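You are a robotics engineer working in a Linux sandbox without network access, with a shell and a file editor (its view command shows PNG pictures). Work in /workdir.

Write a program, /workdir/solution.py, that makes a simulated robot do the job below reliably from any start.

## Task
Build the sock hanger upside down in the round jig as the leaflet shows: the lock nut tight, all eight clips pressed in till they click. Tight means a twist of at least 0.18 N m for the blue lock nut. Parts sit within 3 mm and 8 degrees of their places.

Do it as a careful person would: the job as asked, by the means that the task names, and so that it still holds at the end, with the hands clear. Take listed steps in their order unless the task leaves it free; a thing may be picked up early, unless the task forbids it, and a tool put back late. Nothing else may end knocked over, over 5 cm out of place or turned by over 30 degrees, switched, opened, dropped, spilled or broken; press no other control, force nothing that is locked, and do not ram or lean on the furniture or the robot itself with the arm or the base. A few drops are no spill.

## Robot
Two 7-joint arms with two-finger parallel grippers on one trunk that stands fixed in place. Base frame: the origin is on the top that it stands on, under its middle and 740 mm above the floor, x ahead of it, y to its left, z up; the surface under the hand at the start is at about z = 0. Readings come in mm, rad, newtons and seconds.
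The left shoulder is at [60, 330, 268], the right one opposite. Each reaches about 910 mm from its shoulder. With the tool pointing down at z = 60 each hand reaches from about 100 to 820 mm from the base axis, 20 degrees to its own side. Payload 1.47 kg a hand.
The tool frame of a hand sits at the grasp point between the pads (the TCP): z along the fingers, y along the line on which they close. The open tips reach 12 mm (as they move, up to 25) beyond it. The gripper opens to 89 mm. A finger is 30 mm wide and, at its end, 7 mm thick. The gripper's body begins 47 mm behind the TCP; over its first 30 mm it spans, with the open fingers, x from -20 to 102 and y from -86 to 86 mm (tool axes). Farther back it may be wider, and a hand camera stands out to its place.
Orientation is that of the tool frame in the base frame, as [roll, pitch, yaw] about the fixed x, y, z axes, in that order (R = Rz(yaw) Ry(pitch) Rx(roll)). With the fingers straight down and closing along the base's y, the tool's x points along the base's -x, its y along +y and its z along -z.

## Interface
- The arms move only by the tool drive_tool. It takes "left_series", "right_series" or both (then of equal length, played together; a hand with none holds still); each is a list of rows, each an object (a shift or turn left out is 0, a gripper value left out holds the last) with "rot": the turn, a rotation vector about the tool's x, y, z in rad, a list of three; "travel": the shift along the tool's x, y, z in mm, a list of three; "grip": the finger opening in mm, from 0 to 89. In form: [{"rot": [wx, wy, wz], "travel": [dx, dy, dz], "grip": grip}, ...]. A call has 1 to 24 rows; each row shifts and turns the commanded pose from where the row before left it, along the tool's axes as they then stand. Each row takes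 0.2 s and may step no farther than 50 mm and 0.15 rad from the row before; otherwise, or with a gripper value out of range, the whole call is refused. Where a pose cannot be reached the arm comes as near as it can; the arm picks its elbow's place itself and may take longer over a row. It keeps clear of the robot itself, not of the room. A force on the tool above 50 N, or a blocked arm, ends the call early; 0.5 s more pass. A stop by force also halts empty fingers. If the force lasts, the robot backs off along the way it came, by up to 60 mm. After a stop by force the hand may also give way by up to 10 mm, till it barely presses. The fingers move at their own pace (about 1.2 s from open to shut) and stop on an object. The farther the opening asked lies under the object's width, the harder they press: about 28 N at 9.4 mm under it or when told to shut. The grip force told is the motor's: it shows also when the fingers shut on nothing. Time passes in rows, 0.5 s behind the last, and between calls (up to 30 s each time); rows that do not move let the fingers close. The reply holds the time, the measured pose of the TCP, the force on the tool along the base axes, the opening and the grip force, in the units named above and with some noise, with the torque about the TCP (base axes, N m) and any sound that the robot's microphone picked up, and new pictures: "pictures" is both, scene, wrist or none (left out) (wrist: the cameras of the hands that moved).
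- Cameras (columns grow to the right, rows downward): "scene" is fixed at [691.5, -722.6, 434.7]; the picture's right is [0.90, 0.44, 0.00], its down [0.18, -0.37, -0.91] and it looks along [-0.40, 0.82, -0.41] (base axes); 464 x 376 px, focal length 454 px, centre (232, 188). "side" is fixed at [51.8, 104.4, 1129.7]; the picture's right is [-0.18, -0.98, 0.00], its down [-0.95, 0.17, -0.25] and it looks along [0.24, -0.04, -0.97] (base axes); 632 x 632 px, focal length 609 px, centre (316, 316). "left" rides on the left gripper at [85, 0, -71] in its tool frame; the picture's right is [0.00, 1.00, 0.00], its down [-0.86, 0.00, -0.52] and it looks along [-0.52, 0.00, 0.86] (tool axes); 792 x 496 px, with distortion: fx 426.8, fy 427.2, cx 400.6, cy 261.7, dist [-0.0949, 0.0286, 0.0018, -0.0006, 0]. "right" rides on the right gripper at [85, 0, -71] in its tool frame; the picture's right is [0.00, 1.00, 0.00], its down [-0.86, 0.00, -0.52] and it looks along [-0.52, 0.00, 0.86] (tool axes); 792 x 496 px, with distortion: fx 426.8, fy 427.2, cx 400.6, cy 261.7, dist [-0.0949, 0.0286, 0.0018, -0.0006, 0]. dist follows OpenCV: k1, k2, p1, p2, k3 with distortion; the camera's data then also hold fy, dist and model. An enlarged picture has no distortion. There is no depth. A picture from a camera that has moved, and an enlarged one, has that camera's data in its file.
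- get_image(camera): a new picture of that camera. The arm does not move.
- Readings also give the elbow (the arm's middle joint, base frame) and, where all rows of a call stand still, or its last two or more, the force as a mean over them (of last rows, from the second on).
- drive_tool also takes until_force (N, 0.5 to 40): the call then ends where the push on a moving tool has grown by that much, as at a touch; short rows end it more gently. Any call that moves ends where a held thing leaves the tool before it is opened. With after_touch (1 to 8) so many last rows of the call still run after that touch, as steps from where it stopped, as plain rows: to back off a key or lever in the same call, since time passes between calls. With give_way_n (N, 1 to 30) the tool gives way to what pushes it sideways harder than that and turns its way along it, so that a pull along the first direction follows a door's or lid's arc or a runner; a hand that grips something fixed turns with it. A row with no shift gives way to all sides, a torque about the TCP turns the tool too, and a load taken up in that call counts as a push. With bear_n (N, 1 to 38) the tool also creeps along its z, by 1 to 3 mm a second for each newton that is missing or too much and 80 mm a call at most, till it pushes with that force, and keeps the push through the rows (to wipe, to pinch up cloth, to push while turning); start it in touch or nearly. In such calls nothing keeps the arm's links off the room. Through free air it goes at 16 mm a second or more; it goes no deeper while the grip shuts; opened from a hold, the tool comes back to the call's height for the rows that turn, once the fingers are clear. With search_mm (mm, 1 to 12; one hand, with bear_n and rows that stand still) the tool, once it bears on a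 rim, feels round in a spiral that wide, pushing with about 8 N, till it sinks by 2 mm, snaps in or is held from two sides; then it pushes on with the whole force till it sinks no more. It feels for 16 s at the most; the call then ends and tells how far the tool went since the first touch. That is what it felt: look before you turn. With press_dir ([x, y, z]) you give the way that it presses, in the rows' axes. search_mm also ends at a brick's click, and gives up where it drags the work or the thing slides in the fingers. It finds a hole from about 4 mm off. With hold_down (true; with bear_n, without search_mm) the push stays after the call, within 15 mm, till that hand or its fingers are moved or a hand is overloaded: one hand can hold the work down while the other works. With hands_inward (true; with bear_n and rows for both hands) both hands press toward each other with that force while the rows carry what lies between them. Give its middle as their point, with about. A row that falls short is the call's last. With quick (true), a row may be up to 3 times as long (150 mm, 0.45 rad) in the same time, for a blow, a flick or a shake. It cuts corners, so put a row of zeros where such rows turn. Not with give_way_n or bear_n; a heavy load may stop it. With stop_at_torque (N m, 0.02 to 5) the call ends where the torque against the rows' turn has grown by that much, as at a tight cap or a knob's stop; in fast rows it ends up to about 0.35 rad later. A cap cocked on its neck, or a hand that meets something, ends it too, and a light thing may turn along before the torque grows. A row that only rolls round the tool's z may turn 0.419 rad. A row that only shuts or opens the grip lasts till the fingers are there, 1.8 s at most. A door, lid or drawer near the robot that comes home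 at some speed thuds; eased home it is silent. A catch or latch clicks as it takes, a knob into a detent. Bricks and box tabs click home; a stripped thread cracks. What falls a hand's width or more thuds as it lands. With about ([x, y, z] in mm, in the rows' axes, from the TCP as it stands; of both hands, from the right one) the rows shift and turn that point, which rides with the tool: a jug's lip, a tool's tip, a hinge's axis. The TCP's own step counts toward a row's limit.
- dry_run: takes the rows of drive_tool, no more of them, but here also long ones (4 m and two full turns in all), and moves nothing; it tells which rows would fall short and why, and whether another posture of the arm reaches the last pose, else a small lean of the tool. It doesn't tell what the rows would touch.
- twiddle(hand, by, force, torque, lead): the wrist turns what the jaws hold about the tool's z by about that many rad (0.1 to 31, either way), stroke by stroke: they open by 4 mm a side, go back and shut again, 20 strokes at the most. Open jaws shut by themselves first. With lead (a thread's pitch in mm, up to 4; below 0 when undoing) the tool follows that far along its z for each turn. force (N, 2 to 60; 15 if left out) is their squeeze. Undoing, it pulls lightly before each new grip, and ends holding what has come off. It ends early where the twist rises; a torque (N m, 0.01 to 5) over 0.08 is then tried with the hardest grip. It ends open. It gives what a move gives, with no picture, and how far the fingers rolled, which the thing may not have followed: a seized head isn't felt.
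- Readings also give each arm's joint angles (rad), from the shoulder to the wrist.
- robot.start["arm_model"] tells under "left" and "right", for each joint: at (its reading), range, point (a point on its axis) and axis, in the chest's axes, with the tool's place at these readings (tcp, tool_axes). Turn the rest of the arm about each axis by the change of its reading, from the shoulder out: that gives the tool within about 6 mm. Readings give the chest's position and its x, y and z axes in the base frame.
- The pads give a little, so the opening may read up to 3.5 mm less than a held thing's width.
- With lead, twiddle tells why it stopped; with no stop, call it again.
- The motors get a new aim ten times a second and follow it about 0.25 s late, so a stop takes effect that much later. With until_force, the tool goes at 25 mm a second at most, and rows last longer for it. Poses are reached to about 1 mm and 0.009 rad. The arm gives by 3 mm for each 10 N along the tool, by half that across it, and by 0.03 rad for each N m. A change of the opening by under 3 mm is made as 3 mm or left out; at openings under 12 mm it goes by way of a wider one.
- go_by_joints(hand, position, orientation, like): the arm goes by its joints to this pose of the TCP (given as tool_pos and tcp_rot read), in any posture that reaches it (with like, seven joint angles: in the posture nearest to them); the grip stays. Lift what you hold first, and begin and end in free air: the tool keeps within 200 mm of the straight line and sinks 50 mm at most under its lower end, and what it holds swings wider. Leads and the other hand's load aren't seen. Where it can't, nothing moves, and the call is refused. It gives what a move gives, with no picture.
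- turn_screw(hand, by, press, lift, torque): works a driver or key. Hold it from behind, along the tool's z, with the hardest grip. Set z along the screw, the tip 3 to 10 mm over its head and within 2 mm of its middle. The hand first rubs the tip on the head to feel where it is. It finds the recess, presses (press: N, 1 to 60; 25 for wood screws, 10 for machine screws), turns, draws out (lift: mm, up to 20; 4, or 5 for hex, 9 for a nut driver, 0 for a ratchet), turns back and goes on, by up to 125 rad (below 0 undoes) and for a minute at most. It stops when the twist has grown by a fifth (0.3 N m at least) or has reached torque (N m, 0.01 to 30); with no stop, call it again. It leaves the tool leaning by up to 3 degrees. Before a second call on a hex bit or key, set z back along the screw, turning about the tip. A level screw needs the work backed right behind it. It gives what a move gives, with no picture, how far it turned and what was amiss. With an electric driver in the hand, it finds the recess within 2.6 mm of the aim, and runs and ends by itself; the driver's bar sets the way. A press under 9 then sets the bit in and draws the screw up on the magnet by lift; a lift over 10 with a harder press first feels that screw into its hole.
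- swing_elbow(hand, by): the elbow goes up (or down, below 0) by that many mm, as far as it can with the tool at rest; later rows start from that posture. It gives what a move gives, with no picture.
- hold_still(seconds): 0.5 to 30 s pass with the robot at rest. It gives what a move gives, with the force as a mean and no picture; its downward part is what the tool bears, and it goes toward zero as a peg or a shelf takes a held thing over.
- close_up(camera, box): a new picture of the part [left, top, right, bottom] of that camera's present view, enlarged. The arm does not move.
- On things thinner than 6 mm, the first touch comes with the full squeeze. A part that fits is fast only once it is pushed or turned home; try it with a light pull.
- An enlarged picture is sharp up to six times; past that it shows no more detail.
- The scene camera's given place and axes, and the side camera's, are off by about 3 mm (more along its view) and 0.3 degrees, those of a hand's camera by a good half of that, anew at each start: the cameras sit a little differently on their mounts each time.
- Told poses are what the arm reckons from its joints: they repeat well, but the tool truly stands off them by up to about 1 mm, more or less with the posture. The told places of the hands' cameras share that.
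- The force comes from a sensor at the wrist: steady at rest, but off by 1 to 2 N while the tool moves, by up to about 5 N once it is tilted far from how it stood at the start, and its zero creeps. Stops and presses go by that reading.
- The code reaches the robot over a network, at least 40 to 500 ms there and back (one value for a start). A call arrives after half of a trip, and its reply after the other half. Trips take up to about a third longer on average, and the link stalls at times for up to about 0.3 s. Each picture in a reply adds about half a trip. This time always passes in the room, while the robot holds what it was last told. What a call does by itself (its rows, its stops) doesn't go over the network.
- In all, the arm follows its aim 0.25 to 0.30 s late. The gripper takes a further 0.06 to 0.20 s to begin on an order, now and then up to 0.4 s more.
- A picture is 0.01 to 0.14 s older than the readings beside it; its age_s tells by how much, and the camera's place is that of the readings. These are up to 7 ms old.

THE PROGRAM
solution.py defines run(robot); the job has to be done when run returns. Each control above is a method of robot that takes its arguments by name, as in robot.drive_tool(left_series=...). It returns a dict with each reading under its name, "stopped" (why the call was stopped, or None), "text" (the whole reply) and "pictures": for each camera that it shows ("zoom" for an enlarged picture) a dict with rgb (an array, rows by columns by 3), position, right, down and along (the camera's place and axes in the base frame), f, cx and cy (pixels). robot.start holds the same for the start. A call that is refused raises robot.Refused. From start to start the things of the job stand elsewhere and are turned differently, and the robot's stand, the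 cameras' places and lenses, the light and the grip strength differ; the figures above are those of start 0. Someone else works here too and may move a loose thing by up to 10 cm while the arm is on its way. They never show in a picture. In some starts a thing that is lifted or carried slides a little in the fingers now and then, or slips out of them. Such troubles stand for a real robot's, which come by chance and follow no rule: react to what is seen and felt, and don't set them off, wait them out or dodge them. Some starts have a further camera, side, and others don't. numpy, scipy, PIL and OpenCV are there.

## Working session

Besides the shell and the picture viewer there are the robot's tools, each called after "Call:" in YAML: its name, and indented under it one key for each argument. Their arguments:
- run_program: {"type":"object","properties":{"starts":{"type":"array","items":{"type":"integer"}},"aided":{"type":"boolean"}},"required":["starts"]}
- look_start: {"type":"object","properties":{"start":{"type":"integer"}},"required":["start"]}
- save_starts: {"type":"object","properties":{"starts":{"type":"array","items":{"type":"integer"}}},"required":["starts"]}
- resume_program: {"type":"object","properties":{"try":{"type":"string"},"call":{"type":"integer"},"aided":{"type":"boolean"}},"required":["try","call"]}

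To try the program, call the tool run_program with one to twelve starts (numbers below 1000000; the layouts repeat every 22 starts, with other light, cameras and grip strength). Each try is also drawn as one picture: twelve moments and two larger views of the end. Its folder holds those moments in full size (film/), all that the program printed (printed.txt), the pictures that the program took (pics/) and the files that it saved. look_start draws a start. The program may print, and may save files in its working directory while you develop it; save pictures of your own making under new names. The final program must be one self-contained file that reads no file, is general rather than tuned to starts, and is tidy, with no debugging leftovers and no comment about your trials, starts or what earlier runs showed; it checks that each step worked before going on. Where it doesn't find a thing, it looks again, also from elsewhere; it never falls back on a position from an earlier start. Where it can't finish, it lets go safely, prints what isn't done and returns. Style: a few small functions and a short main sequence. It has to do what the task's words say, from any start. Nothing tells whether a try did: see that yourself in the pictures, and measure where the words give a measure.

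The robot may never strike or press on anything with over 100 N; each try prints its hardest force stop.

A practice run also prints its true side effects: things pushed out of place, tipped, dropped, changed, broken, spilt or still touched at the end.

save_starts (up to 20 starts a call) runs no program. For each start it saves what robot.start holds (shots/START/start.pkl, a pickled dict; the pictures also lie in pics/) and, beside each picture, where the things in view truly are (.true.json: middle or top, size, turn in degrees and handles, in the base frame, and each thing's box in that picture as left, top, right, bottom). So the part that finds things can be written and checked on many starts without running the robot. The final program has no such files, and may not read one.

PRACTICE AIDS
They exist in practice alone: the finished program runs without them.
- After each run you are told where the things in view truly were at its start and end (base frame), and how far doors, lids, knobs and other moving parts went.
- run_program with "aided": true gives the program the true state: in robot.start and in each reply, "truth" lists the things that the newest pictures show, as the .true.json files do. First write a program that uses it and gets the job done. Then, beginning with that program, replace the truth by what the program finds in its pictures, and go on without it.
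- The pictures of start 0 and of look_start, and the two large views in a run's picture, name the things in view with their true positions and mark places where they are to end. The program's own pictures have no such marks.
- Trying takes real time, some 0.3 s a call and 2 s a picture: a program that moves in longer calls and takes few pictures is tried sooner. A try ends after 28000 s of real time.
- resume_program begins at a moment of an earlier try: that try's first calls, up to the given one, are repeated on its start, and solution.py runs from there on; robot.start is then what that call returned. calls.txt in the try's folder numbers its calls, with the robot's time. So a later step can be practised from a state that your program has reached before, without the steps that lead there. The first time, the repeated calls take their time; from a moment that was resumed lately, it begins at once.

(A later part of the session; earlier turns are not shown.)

View /tmp/m1.png

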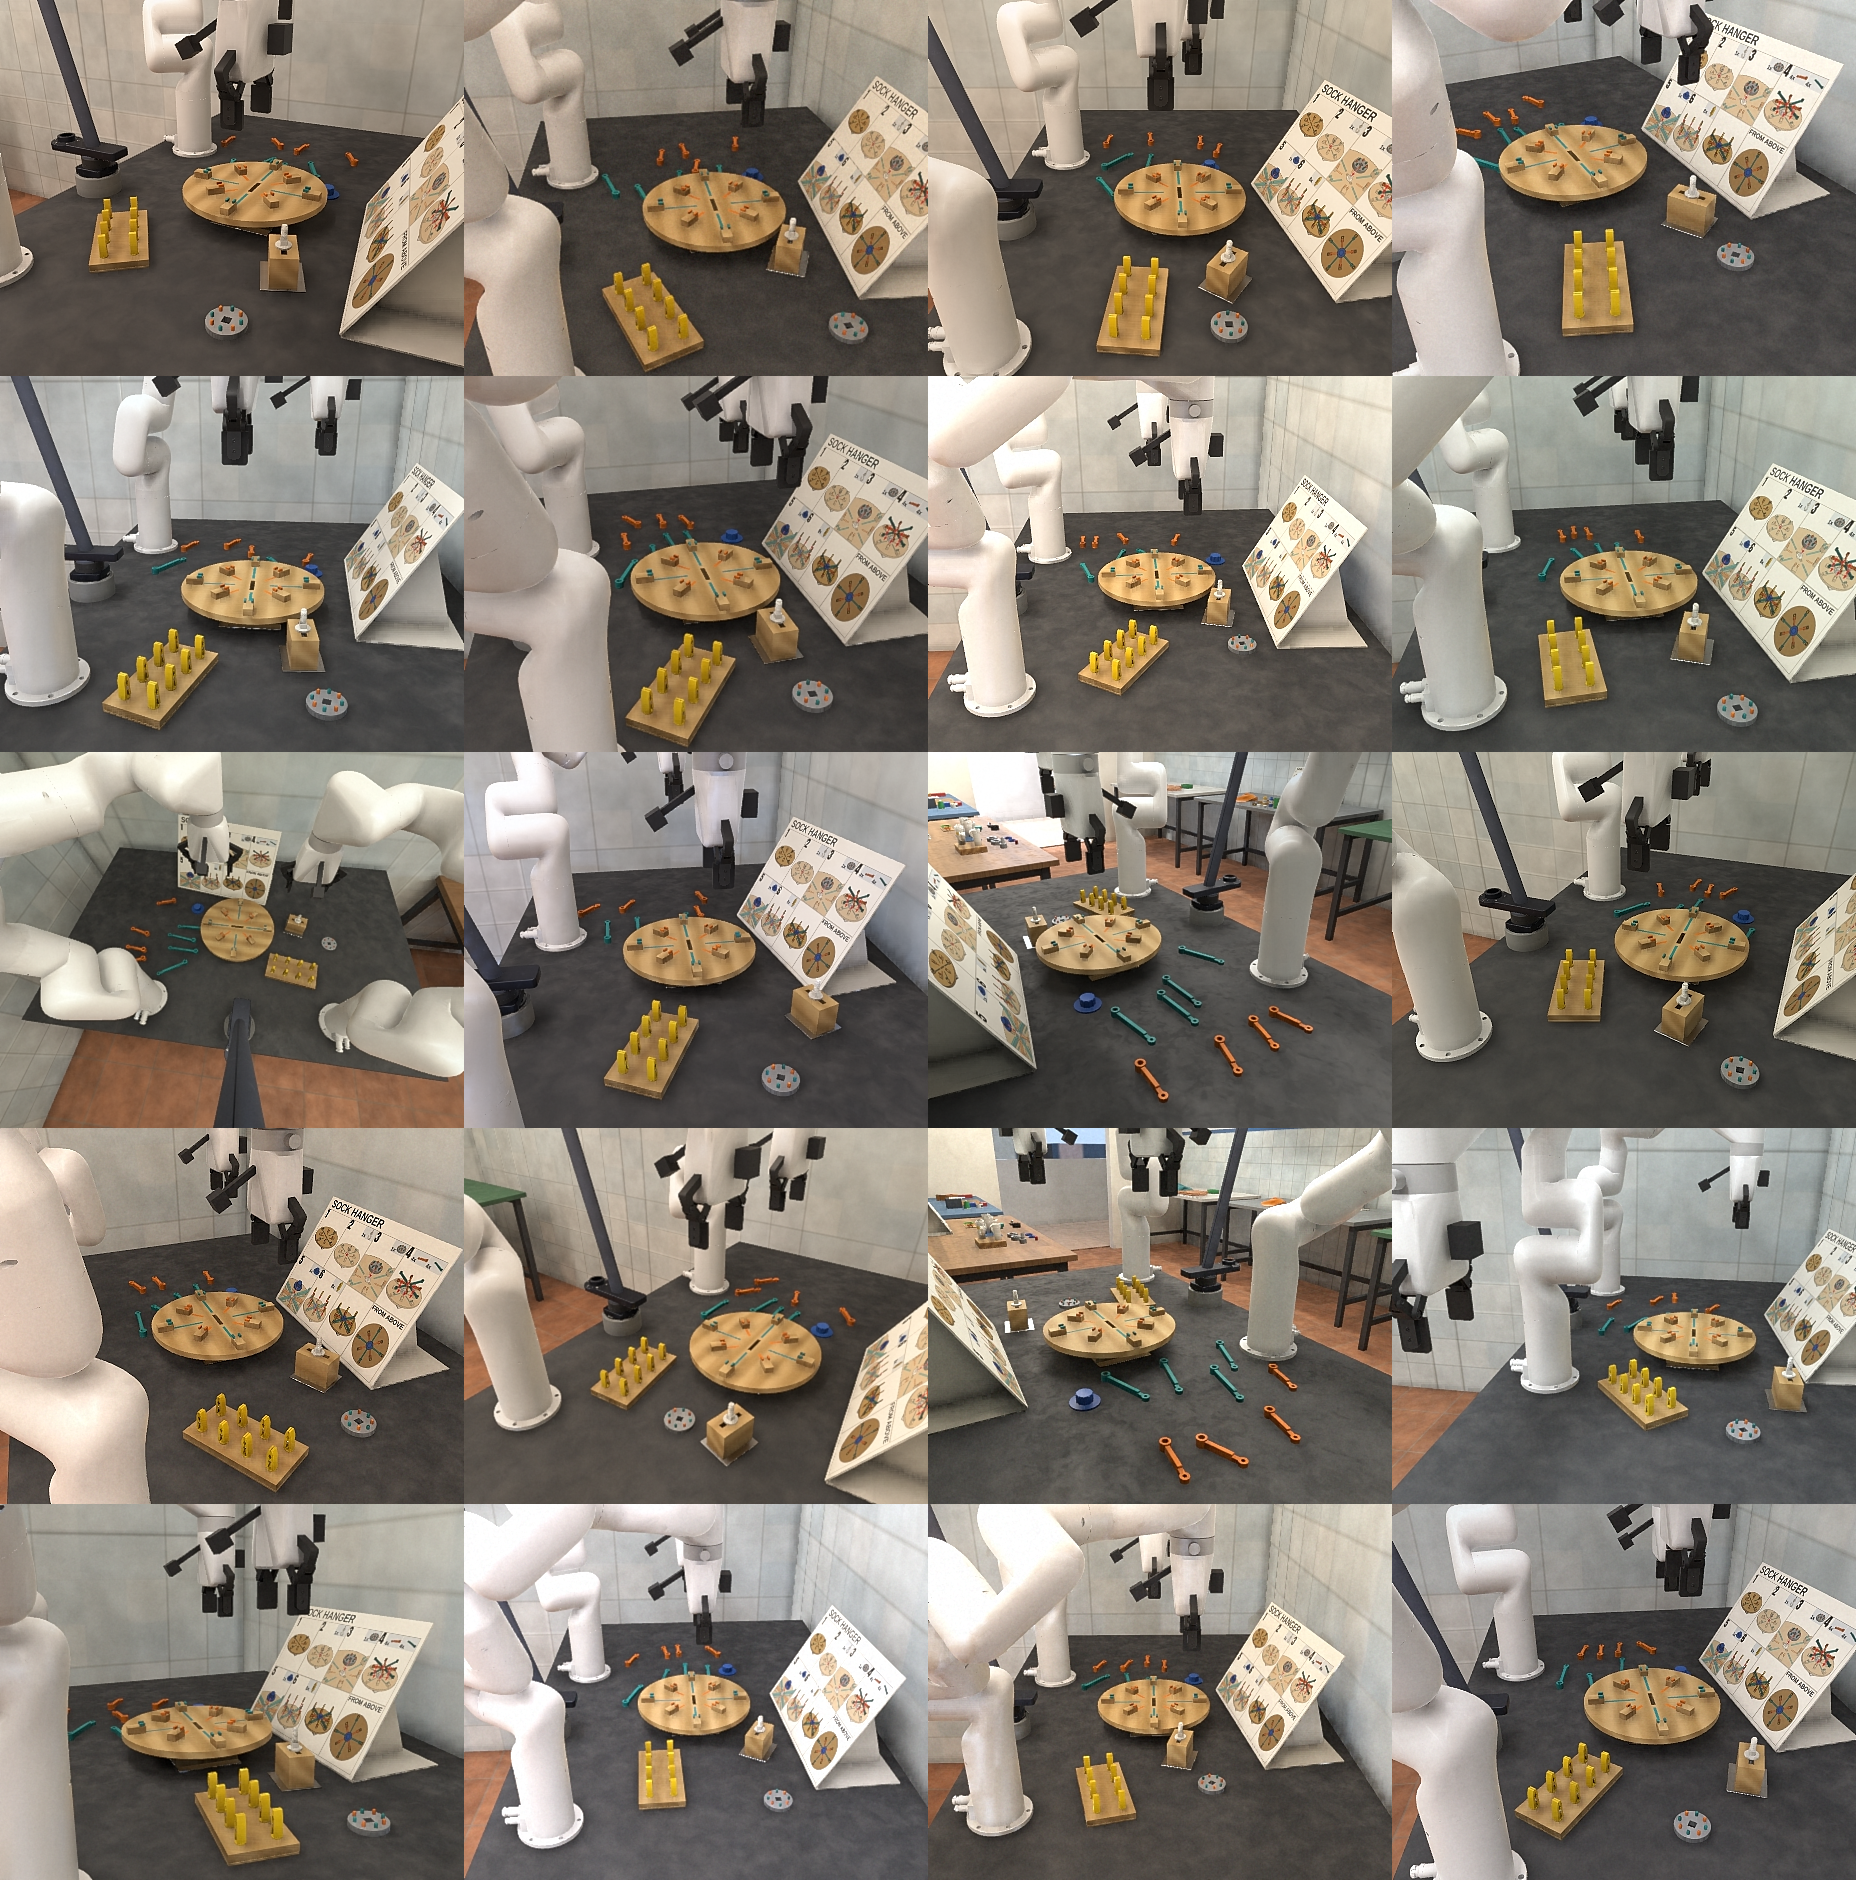

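View /tmp/m2_0.png

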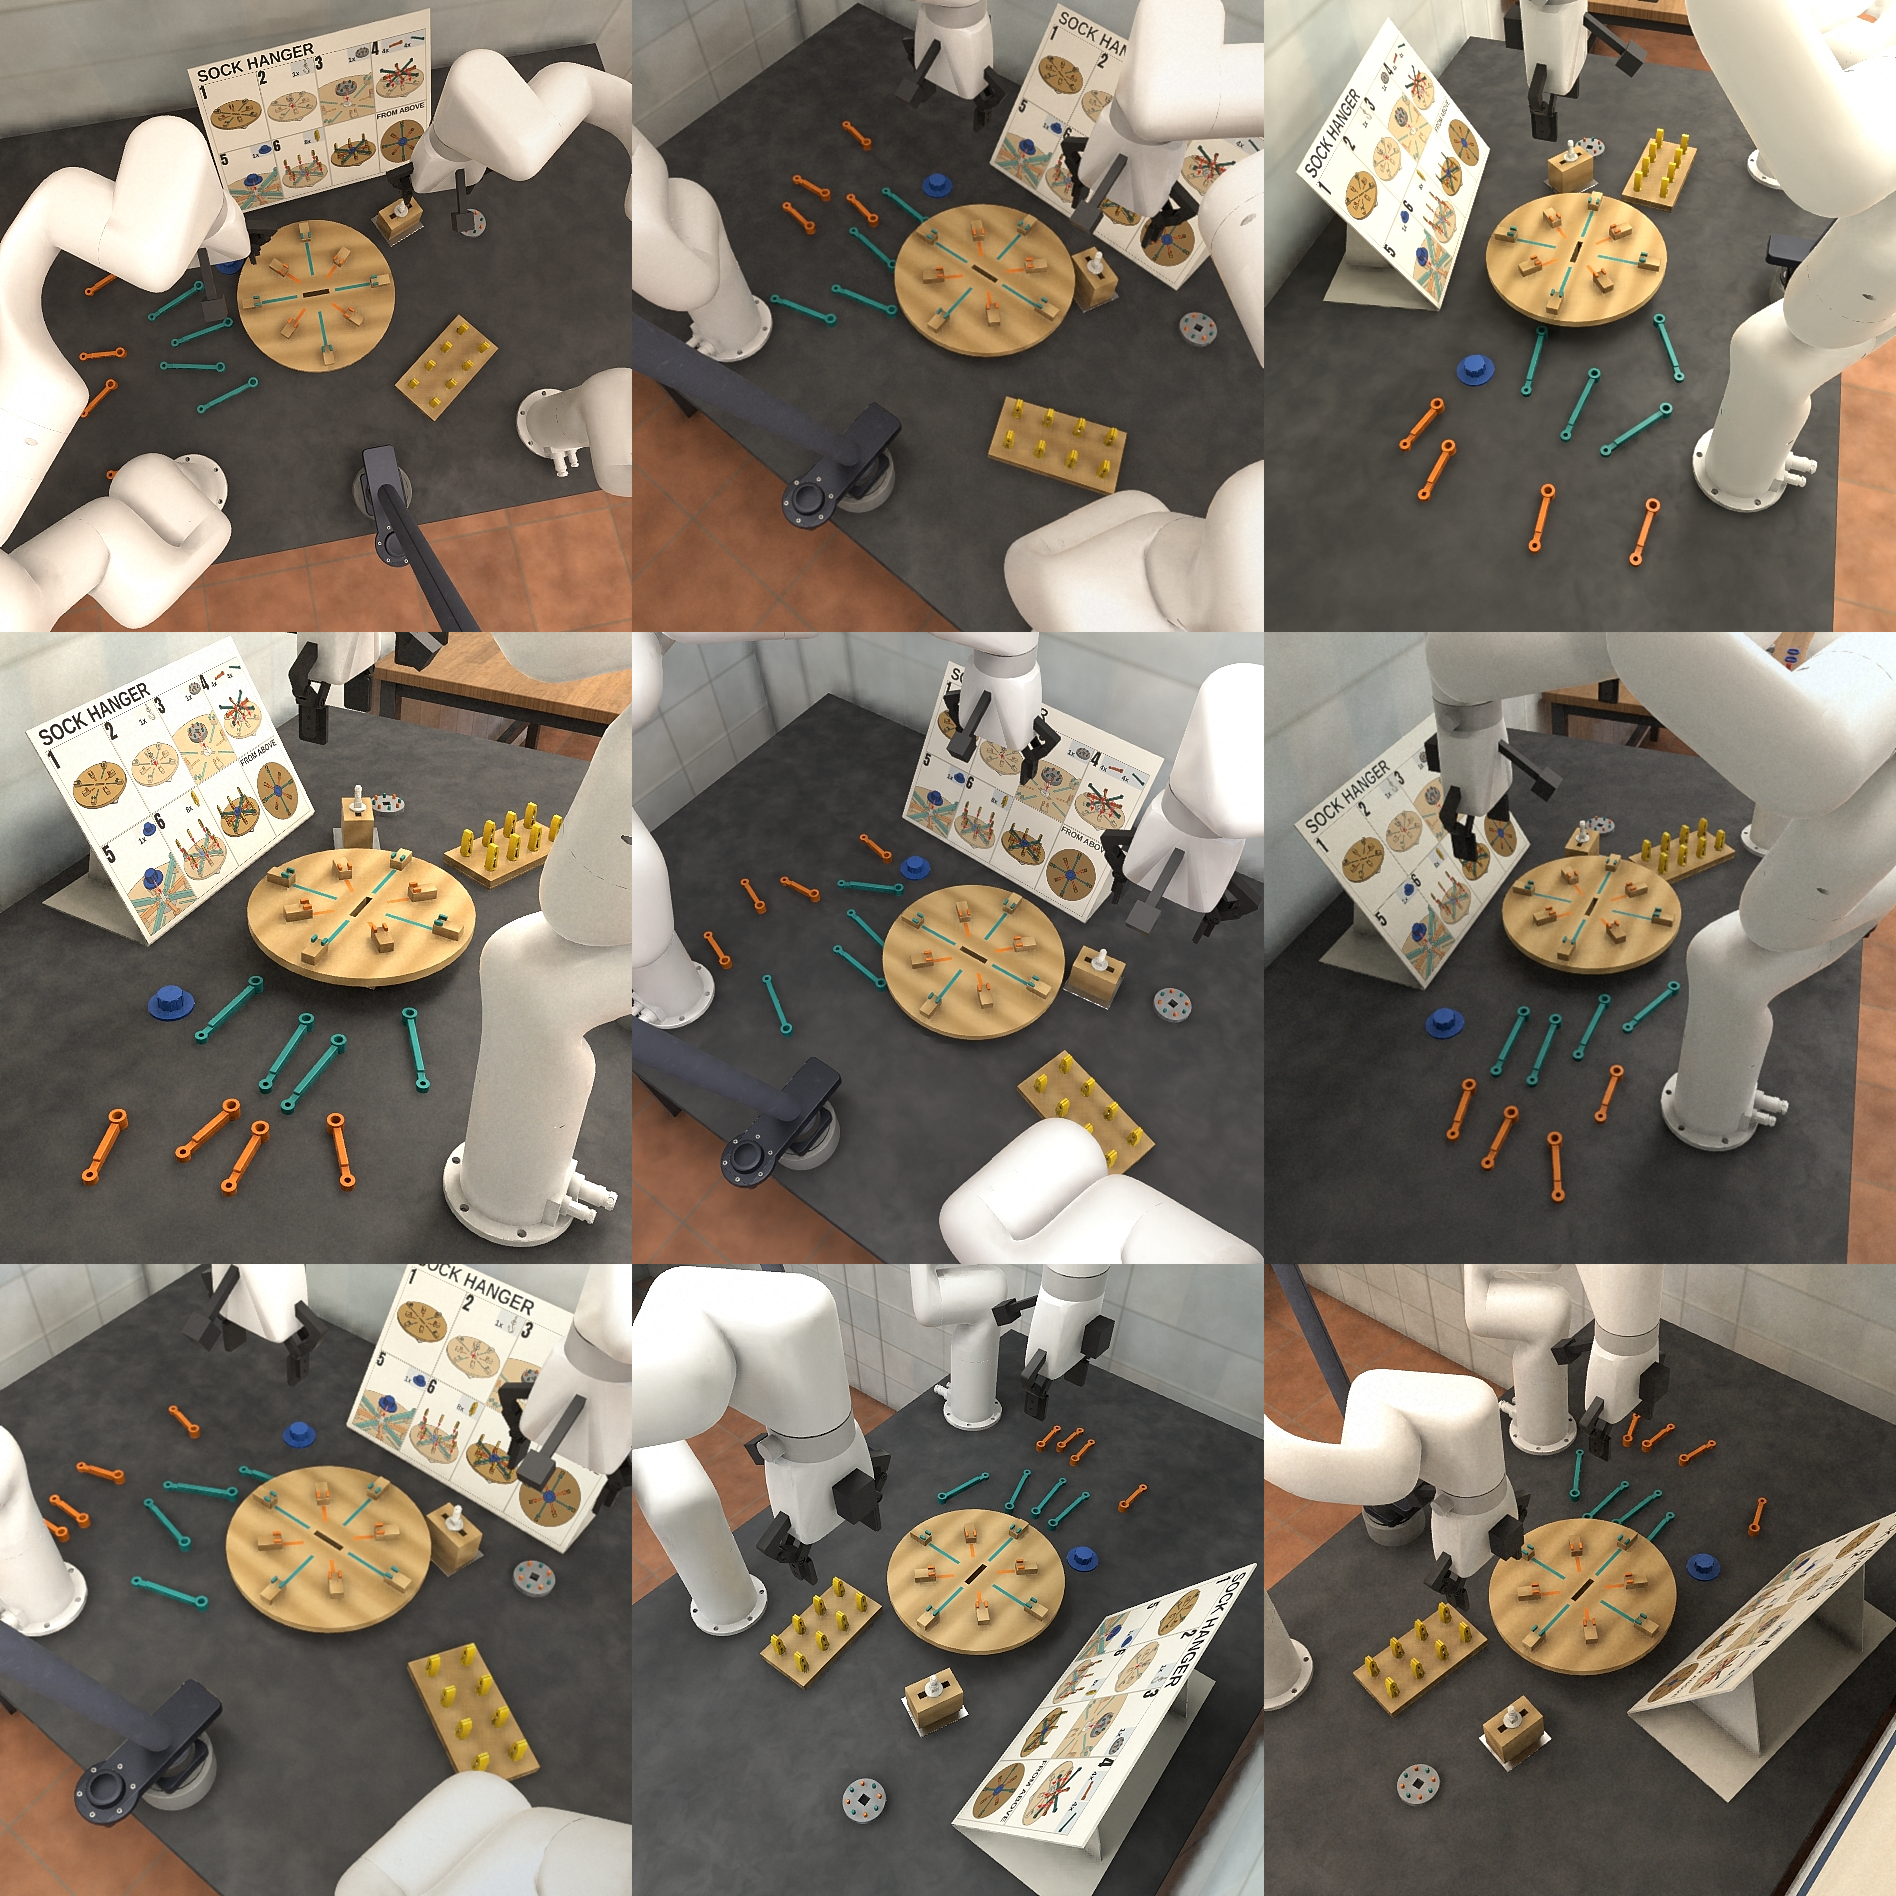

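View /tmp/m2_9.png

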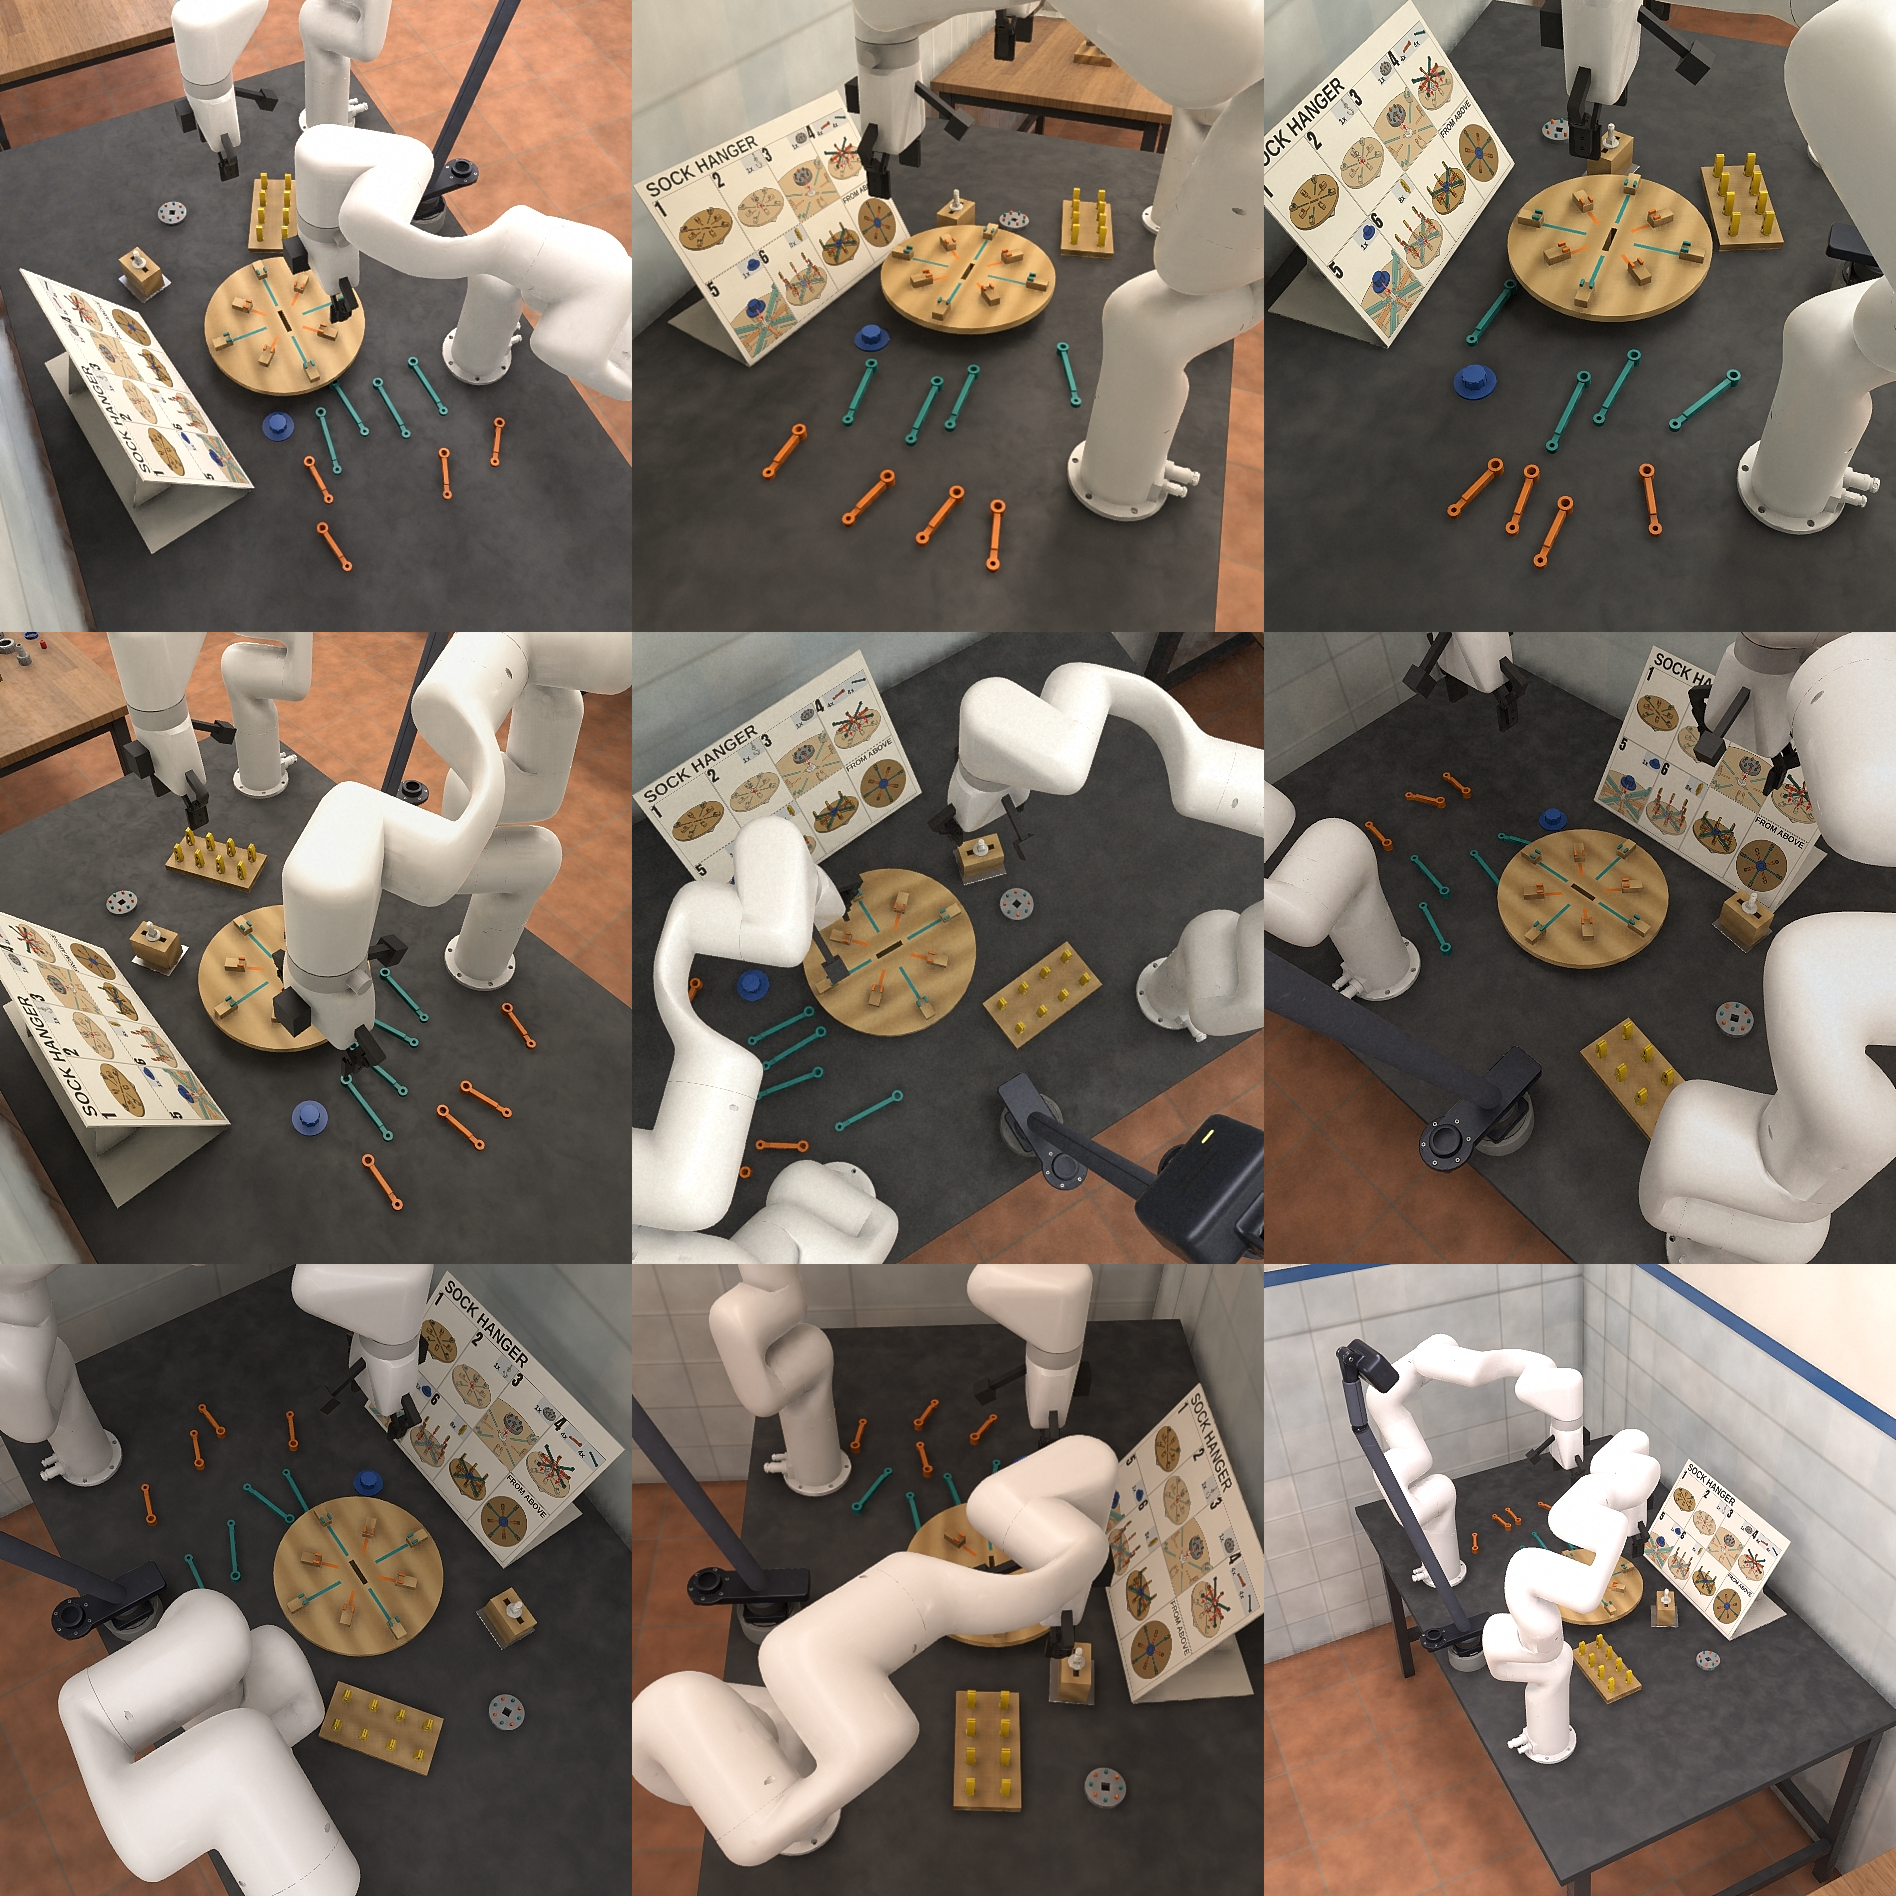

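```bash
mkdir -p /workdir/dev; cd /workdir; cat > dev/lib0.py <<'E'
import numpy as np, cv2, pickle
from scipy.spatial.transform import Rotation as Rot
CAM=np.array([85.,0,-71])
def down(yaw=0.):
    return Rot.from_euler('z',yaw).as_matrix()@np.diag([-1.,1,-1])
class Bot:
    def __init__(s,robot):
        s.r=robot; s.last=dict(robot.start); s.n=0; s.store={}
    def note(s,rep):
        s.last.update(rep); return rep
    def pose(s,h):
        return np.array(s.last[h+'_tool_pos'],float),Rot.from_euler('xyz',s.last[h+'_tcp_rot']).as_matrix()
    def rows(s,p0,R0,p1,R1,step=45,turn=0.14):
        w=Rot.from_matrix(R0.T@R1).as_rotvec()
        n=int(max(1,np.ceil(np.linalg.norm(p1-p0)/step),np.ceil(np.linalg.norm(w)/turn)))
        out=[];R=R0
        for i in range(n):
            out.append({'travel':(R.T@(p1-p0)/n).tolist(),'rot':(w/n).tolist()})
            R=R@Rot.from_rotvec(w/n).as_matrix()
        return out
    def move(s,h,p,R=None,grip=None,step=45,**kw):
        p0,R0=s.pose(h)
        R=R0 if R is None else R
        rows=s.rows(p0,R0,np.array(p,float),R,step)
        if grip is not None:
            for r in rows: r['grip']=grip
        for i in range(0,len(rows),24):
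            rep=s.note(s.r.drive_tool(**{h+'_series':rows[i:i+24]},**kw))
            if rep['stopped']: print('STOP',rep['stopped']); break
        p1,R1=s.pose(h)
        print(h,'to',np.round(p,1),'err',np.round(p1-p,1),np.round(Rot.from_matrix(R1@R.T).as_rotvec(),3),'J',s.last[h+'_joint angles'])
        return rep
    def grip(s,h,g):
        return s.note(s.r.drive_tool(**{h+'_series':[{'grip':g}]}))
    def keep(s,name,p):
        s.store[name]=p; cv2.imwrite(name+'.png',p['rgb'][:,:,::-1]); pickle.dump(p,open(name+'.pkl','wb')); return p
    def snap(s,cam,name):
        rep=s.r.get_image(camera=cam); return s.keep(name,rep['pictures'][cam])
    def zoom(s,cam,box,name):
        rep=s.r.close_up(camera=cam,box=[int(b) for b in box]); return s.keep(name,rep['pictures']['zoom'])
    def view(s,h,target,dist,yaw=0,lean=0,**kw):
        R=down(yaw)@Rot.from_euler('y',lean).as_matrix()
        al=R@np.array([-0.5154,0,0.857])
        return s.move(h,np.array(target)-al*dist-R@CAM,R,**kw)
E
cat > dev/e1.py <<'E'
def run(robot):
    b=Bot(robot)
    print(robot.start.get('truth'))
    b.move('right',[350,-350,300])
    b.view('left',[640,20,90],380,0,-0.35)
    b.snap('left','leaf')
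    r=robot.get_image(camera='left'); print({k:v for k,v in r.items() if k!='pictures'})
    b.zoom('left',[180,60,400,260],'leaf_a')
    b.zoom('left',[380,60,600,260],'leaf_b')
    b.zoom('left',[150,220,400,420],'leaf_c')
    b.zoom('left',[380,220,630,420],'leaf_d')
    b.view('left',[345,50,60],300,0,0.3)
    b.snap('left','jig')
    b.view('left',[345,50,60],190,0,0)
    b.snap('left','jig2')
    b.move('left',[330,300,200])
    b.view('left',[342,274,8],190,0,0)
    b.snap('left','arm')
    b.zoom('left',[250,180,550,340],'arm_z')
    b.view('left',[455,205,8],220,0,0)
    b.snap('left','nut')
    b.zoom('left',[300,160,500,340],'nut_z')
    b.move('left',[330,300,250])
    b.view('right',[468,-280,9],200,0,0)
    b.snap('right','hub')
    b.zoom('right',[300,160,500,340],'hub_z')
    b.move('right',[400,-200,200])
    b.view('right',[496,-138,70],200,0,-0.2)
    b.snap('right','hook')
    b.zoom('right',[300,160,500,340],'hook_z')
    b.move('right',[300,-200,200],down(0))
    b.view('right',[190,-150,30],200,0,0)
    b.snap('right','clips')
    b.zoom('right',[300,160,500,340],'clips_z')
E
cat dev/lib0.py dev/e1.py > solution.py
```

```text
(no output)
```

Call:
run_program:
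  starts: [0]
  aided: true

```text
start 0: the program ran to its end; ended at 23 s after 31 calls; force stops 0; side effects: none; picture: runs/002_start0/film.png
truly, at the start (base frame, mm): white hanger hook middle [496.0, -138.0, 50.0], turned -67.0 degrees; grey pinned hub middle [468.0, -280.0, 9.0], turned -86.0 degrees; long teal arm middle [215.0, 243.0, 8.0], turned -73.0 degrees; short orange arm middle [116.0, 433.0, 8.0], turned -85.0 degrees; long teal arm middle [281.0, 300.0, 8.0], turned -102.0 degrees; short orange arm middle [253.0, 479.0, 8.0], turned -52.0 degrees; long teal arm middle [342.0, 274.0, 8.0], turned -79.0 degrees; short orange arm middle [333.0, 463.0, 8.0], turned -95.0 degrees; long teal arm middle [412.0, 315.0, 8.0], turned -66.0 degrees; short orange arm middle [477.0, 446.0, 8.0], turned -64.0 degrees; yellow swivel clip middle [133.0, -125.0, 31.0], turned -53.0 degrees; yellow swivel clip middle [161.0, -161.0, 31.0], turned -53.0 degrees; yellow swivel clip middle [188.0, -198.0, 31.0], turned -53.0 degrees; yellow swivel clip middle [216.0, -235.0, 31.0], turned -53.0 degrees; yellow swivel clip middle [174.0, -95.0, 31.0], turned -53.0 degrees; yellow swivel clip middle [201.0, -132.0, 31.0], turned -53.0 degrees
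truly, at the end (base frame, mm): white hanger hook middle [496.0, -138.0, 50.0], turned -67.0 degrees; grey pinned hub middle [468.0, -280.0, 9.0], turned -86.0 degrees; long teal arm middle [215.0, 243.0, 8.0], turned -73.0 degrees; short orange arm middle [116.0, 433.0, 8.0], turned -85.0 degrees; long teal arm middle [281.0, 300.0, 8.0], turned -102.0 degrees; short orange arm middle [253.0, 479.0, 8.0], turned -52.0 degrees; long teal arm middle [342.0, 274.0, 8.0], turned -79.0 degrees; short orange arm middle [333.0, 463.0, 8.0], turned -95.0 degrees; long teal arm middle [412.0, 315.0, 8.0], turned -66.0 degrees; short orange arm middle [477.0, 446.0, 8.0], turned -64.0 degrees; yellow swivel clip middle [133.0, -125.0, 31.0], turned -53.0 degrees; yellow swivel clip middle [161.0, -161.0, 31.0], turned -53.0 degrees; yellow swivel clip middle [188.0, -198.0, 31.0], turned -53.0 degrees; yellow swivel clip middle [216.0, -235.0, 31.0], turned -53.0 degrees; yellow swivel clip middle [174.0, -95.0, 31.0], turned -53.0 degrees; yellow swivel clip middle [201.0, -132.0, 31.0], turned -53.0 degrees
'centre': [412.0, 315.0, 8.0], 'size': [123.0, 18.0, 15.0], 'yaw': -66.0, 'tilt': 0, 'foot_top_z': [0.0, 15.0]}, {'name': 'short orange arm', 'centre': [477.0, 446.0, 8.0], 'size': [87.0, 18.0, 15.0], 'yaw': -64.0, 'tilt': 0, 'foot_top_z': [0.0, 15.0]}, {'name': 'yellow swivel clip', 'centre': [133.0, -125.0, 31.0], 'size': [15.0, 15.0, 50.0], 'yaw': -53.0, 'tilt': 0, 'foot_top_z': [6.0, 56.0]}, {'name': 'yellow swivel clip', 'centre': [161.0, -161.0, 31.0], 'size': [15.0, 15.0, 50.0], 'yaw': -53.0, 'tilt': 0, 'foot_top_z': [6.0, 56.0]}, {'name': 'yellow swivel clip', 'centre': [188.0, -198.0, 31.0], 'size': [15.0, 15.0, 50.0], 'yaw': -53.0, 'tilt': 0, 'foot_top_z': [6.0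, 56.0]}, {'name': 'yellow swivel clip', 'centre': [216.0, -235.0, 31.0], 'size': [15.0, 15.0, 50.0], 'yaw': -53.0, 'tilt': 0, 'foot_top_z': [6.0, 56.0]}, {'name': 'yellow swivel clip', 'centre': [174.0, -95.0, 31.0], 'size': [15.0, 15.0, 50.0], 'yaw': -53.0, 'tilt': 0, 'foot_top_z': [6.0, 56.0]}, {'name': 'yellow swivel clip', 'centre': [201.0, -132.0, 31.0], 'size': [15.0, 15.0, 50.0], 'yaw': -53.0, 'tilt': 0, 'foot_top_z': [6.0, 56.0]}]}
left to [333.5  50.  258.4] err [-0.2  0.5 -0.2] [-0.001 -0.005 -0.   ] J [0.929, -0.103, -0.234, 2.044, 0.168, 1.428, -2.485]
left to [332.1  50.  151.8] err [0.1 0.5 0.1] [0.006 0.005 0.005] J [0.937, -0.157, -0.136, 2.442, -0.028, 0.862, -2.316]
left to [330 300 200] err [ 0.2  0.4 -1.6] [-0.007 -0.002 -0.001] J [0.628, -0.764, -0.463, 2.704, -0.339, 1.171, -2.719]
left to [329.1 274.   99.8] err [-0.6 -0.6  0.1] [ 0.004  0.002 -0.004] J [0.677, -0.524, -0.529, 2.875, -0.375, 0.768, -2.658]
left to [426.6 205.  125.5] err [ 0.5  0.8 -0.1] [-0.002  0.002 -0.002] J [0.883, -0.136, -0.557, 2.491, -0.101, 0.771, -2.74]
left to [330 300 250] err [ 0.2 -1.7 -0.1] [0. 0. 0.] J [0.674, -0.805, -0.435, 2.574, -0.314, 1.335, -2.704]
right to [ 449.9 -280.   109.4] err [ 0.1 -0.3  0. ] [-0.002  0.005  0.002] J [1.6, -0.489, -1.456, 2.445, -0.653, 0.878, -2.524]
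right to [ 400 -200  200] err [-1.  -0.4 -0.3] [ 0.    -0.008 -0.001] J [1.442, -0.6, -0.958, 2.429, -0.536, 1.145, -2.327]
right to [ 458.3 -138.   164.8] err [0.4 0.3 0.9] [ 0.004  0.006 -0.001] J [1.667, -0.286, -1.161, 2.391, -0.524, 0.759, -2.276]
right to [ 300 -200  200] err [-0.4 -0.6 -1.1] [ 0.002 -0.009  0.001] J [1.304, -0.908, -0.689, 2.69, -0.557, 1.272, -2.131]
right to [ 171.9 -150.   130.4] err [-0.3 -0.7  0.6] [-0.002  0.005 -0.   ] J [1.424, -0.967, -0.466, 3.002, -0.424, 1.096, -1.792]
```

```bash
cd /workdir; ls runs/002_start0 runs/002_start0/*/; cat runs/002_start0/printed.txt | cut -c1-900 | head -8; cat runs/002_start0/calls.txt | head -5 | cut -c1-300
```

```text
runs/002_start0:
arm.pkl
arm.png
arm_z.pkl
arm_z.png
calls.txt
clips.pkl
clips.png
clips_z.pkl
clips_z.png
film
film.png
hook.pkl
hook.png
hook_z.pkl
hook_z.png
hub.pkl
hub.png
hub_z.pkl
hub_z.png
jig.pkl
jig.png
jig2.pkl
jig2.png
leaf.pkl
leaf.png
leaf_a.pkl
leaf_a.png
leaf_b.pkl
leaf_b.png
leaf_c.pkl
leaf_c.png
leaf_d.pkl
leaf_d.png
nut.pkl
nut.png
nut_z.pkl
nut_z.png
pics
printed.txt
solution.py

runs/002_start0/film/:
00_0s.png
01_0s.png
02_5s.png
03_5s.png
04_5s.png
05_12s.png
06_12s.png
07_18s.png
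08_18s.png
09_18s.png
10_23s.png
11_23s.png

runs/002_start0/pics/:
000_left.json
000_left.png
000_right.json
000_right.png
000_scene.json
000_scene.png
000_side.json
000_side.png
003_left.json
003_left.png
004_left.json
004_left.png
005_zoom.json
005_zoom.png
006_zoom.json
006_zoom.png
007_zoom.json
007_zoom.png
008_zoom.json
008_zoom.png
011_left.json
011_left.png
013_left.json
013_left.png
016_left.json
016_left.png
017_zoom.json
017_zoom.png
020_left.json
020_left.png
021_zoom.json
021_zoom.png
024_right.json
024_right.png
025_zoom.json
025_zoom.png
029_right.json
029_right.png
030_zoom.json
030_zoom.png
033_right.json
033_right.png
034_zoom.json
034_zoom.png
[{'name': 'white hanger hook', 'centre': [496.0, -138.0, 50.0], 'size': [44.0, 26.0, 91.0], 'yaw': -67.0, 'tilt': 0, 'foot_top_z': [4.0, 96.0]}, {'name': 'grey pinned hub', 'centre': [468.0, -280.0, 9.0], 'size': [59.0, 59.0, 17.0], 'yaw': -86.0, 'tilt': 0, 'foot_top_z': [0.0, 17.0]}, {'name': 'long teal arm', 'centre': [215.0, 243.0, 8.0], 'size': [123.0, 18.0, 15.0], 'yaw': -73.0, 'tilt': 0, 'foot_top_z': [0.0, 15.0]}, {'name': 'short orange arm', 'centre': [116.0, 433.0, 8.0], 'size': [87.0, 18.0, 15.0], 'yaw': -85.0, 'tilt': 0, 'foot_top_z': [0.0, 15.0]}, {'name': 'long teal arm', 'centre': [281.0, 300.0, 8.0], 'size': [123.0, 18.0, 15.0], 'yaw': -102.0, 'tilt': 0, 'foot_top_z': [0.0, 15.0]}, {'name': 'short orange arm', 'centre': [253.0, 479.0, 8.0], 'size': [87.0, 18.0, 15.0], 'yaw': -52.0, 'tilt': 0, 'foot_top_z': [0.0, 15.0]}, {'name': 'long teal arm', 'centre': [342.0, 274.0, 8.
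right to [ 350 -350  300] err [-0.8 -0.4  0. ] [ 0.003 -0.004  0.001] J [1.023, -0.974, -0.696, 2.367, -0.56, 1.611, -2.585]
left to [448.5  20.  291.2] err [-0.  -0.6  0.6] [-0.001  0.001 -0.002] J [0.937, -0.131, -0.162, 2.086, -0.323, 0.953, -2.215]
{'stopped': None, 'text': 'taken', 'taken': '', 'truth': [{'name': 'white hanger hook', 'centre': [496.0, -138.0, 50.0], 'size': [44.0, 26.0, 91.0], 'yaw': -67.0, 'tilt': 0, 'foot_top_z': [4.0, 96.0]}, {'name': 'grey pinned hub', 'centre': [468.0, -280.0, 9.0], 'size': [59.0, 59.0, 17.0], 'yaw': -86.0, 'tilt': 0, 'foot_top_z': [0.0, 17.0]}, {'name': 'long teal arm', 'centre': [215.0, 243.0, 8.0], 'size': [123.0, 18.0, 15.0], 'yaw': -73.0, 'tilt': 0, 'foot_top_z': [0.0, 15.0]}, {'name': 'short orange arm', 'centre': [116.0, 433.0, 8.0], 'size': [87.0, 18.0, 15.0], 'yaw': -85.0, 'tilt': 0, 'foot_top_z': [0.0, 15.0]}, {'name': 'long teal arm', 'centre': [281.0, 300.0, 8.0], 'size': [123.0, 18.0, 15.0], 'yaw': -102.0, 'tilt': 0, 'foot_top_z': [0.0, 15.0]}, {'name': 'short orange arm', 'centre': [253.0, 479.0, 8.0], 'size': [87.0, 18.0, 15.0], 'yaw': -52.0, 'tilt': 0, 'foot_top_z': [0.0, 15.0
left to [333.5  50.  258.4] err [-0.2  0.5 -0.2] [-0.001 -0.005 -0.   ] J [0.929, -0.103, -0.234, 2.044, 0.168, 1.428, -2.485]
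left to [332.1  50.  151.8] err [0.1 0.5 0.1] [0.006 0.005 0.005] J [0.937, -0.157, -0.136, 2.442, -0.028, 0.862, -2.316]
left to [330 300 200] err [ 0.2  0.4 -1.6] [-0.007 -0.002 -0.001] J [0.628, -0.764, -0.463, 2.704, -0.339, 1.171, -2.719]
left to [329.1 274.   99.8] err [-0.6 -0.6  0.1] [ 0.004  0.002 -0.004] J [0.677, -0.524, -0.529, 2.875, -0.375, 0.768, -2.658]
1 1.6 s drive_tool
2 3.2 s drive_tool
3 3.3 s get_image
4 3.4 s get_image
5 3.5 s close_up
```

View /workdir/runs/002_start0/leaf.png

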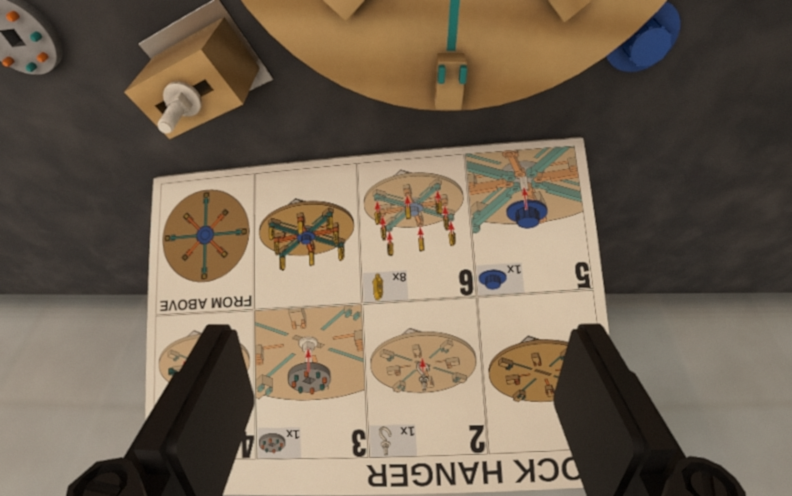

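```bash
cd /workdir; cat > dev/mont.py <<'E'
import sys,cv2,numpy as np
out=sys.argv[1]; cols=int(sys.argv[2]); H=int(sys.argv[3]); fs=sys.argv[4:]
ims=[cv2.imread(f) for f in fs]
ims=[cv2.resize(i,(int(i.shape[1]*H/i.shape[0]),H),interpolation=cv2.INTER_AREA) for i in ims]
for i,f in zip(ims,fs): cv2.putText(i,f.split('/')[-1][:-4],(4,14),0,0.5,(0,255,0),1)
W=max(i.shape[1] for i in ims)
ims=[np.pad(i,((0,0),(0,W-i.shape[1]),(0,0))) for i in ims]
while len(ims)%cols: ims.append(ims[0]*0)
cv2.imwrite(out,np.vstack([np.hstack(ims[r:r+cols]) for r in range(0,len(ims),cols)]))
E
cd runs/002_start0; python3 -c "
import pickle
for n in ['leaf_a','leaf_c','arm_z','nut_z']:
    p=pickle.load(open(n+'.pkl','rb')); print({k:(v.shape if k=='rgb' else v) for k,v in p.items()})"; python3 ../../dev/mont.py /tmp/a.png 2 700 leaf_?.png;  python3 ../../dev/mont.py /tmp/b.png 2 496 jig.png jig2.png arm.png nut.png hub.png hook.png; python3 ../../dev/mont.py /tmp/c.png 3 560 arm_z.png nut_z.png hub_z.png hook_z.png clips_z.png clips.png
```

```text
{'position': array([343.8,  20. , 328.5]), 'right': array([ 0.002,  1.   , -0.002]), 'down': array([6.281e-01, 4.000e-04, 7.782e-01]), 'along': array([ 0.7782, -0.0028, -0.6281]), 'f': 1015.0, 'cx': 670.7, 'cy': 502.0, 'age_s': 0.019, 'rgb': (498, 792, 3)}
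{'position': array([343.8,  20. , 328.6]), 'right': array([ 0.0021,  1.    , -0.0023]), 'down': array([6.280e-01, 6.000e-04, 7.783e-01]), 'along': array([ 0.7783, -0.003 , -0.628 ]), 'f': 1024.4, 'cx': 709.5, 'cy': 103.8, 'age_s': 0.048, 'rgb': (498, 792, 3)}
{'position': array([243.6, 273.6, 171.5]), 'right': array([0.0023, 1.    , 0.0026]), 'down': array([ 0.8579, -0.0034,  0.5139]), 'along': array([ 0.5139,  0.001 , -0.8579]), 'f': 1109.3, 'cx': 397.2, 'cy': 254.0, 'age_s': 0.041, 'rgb': (498, 792, 3)}
{'position': array([341.4, 206.2, 196.1]), 'right': array([ 6.0e-04,  1.0e+00, -3.1e-03]), 'down': array([0.857 , 0.0011, 0.5152]), 'along': array([ 0.5152, -0.003 , -0.857 ]), 'f': 1170.6, 'cx': 397.4, 'cy': 282.0, 'age_s': 0.021, 'rgb': (498, 792, 3)}
```

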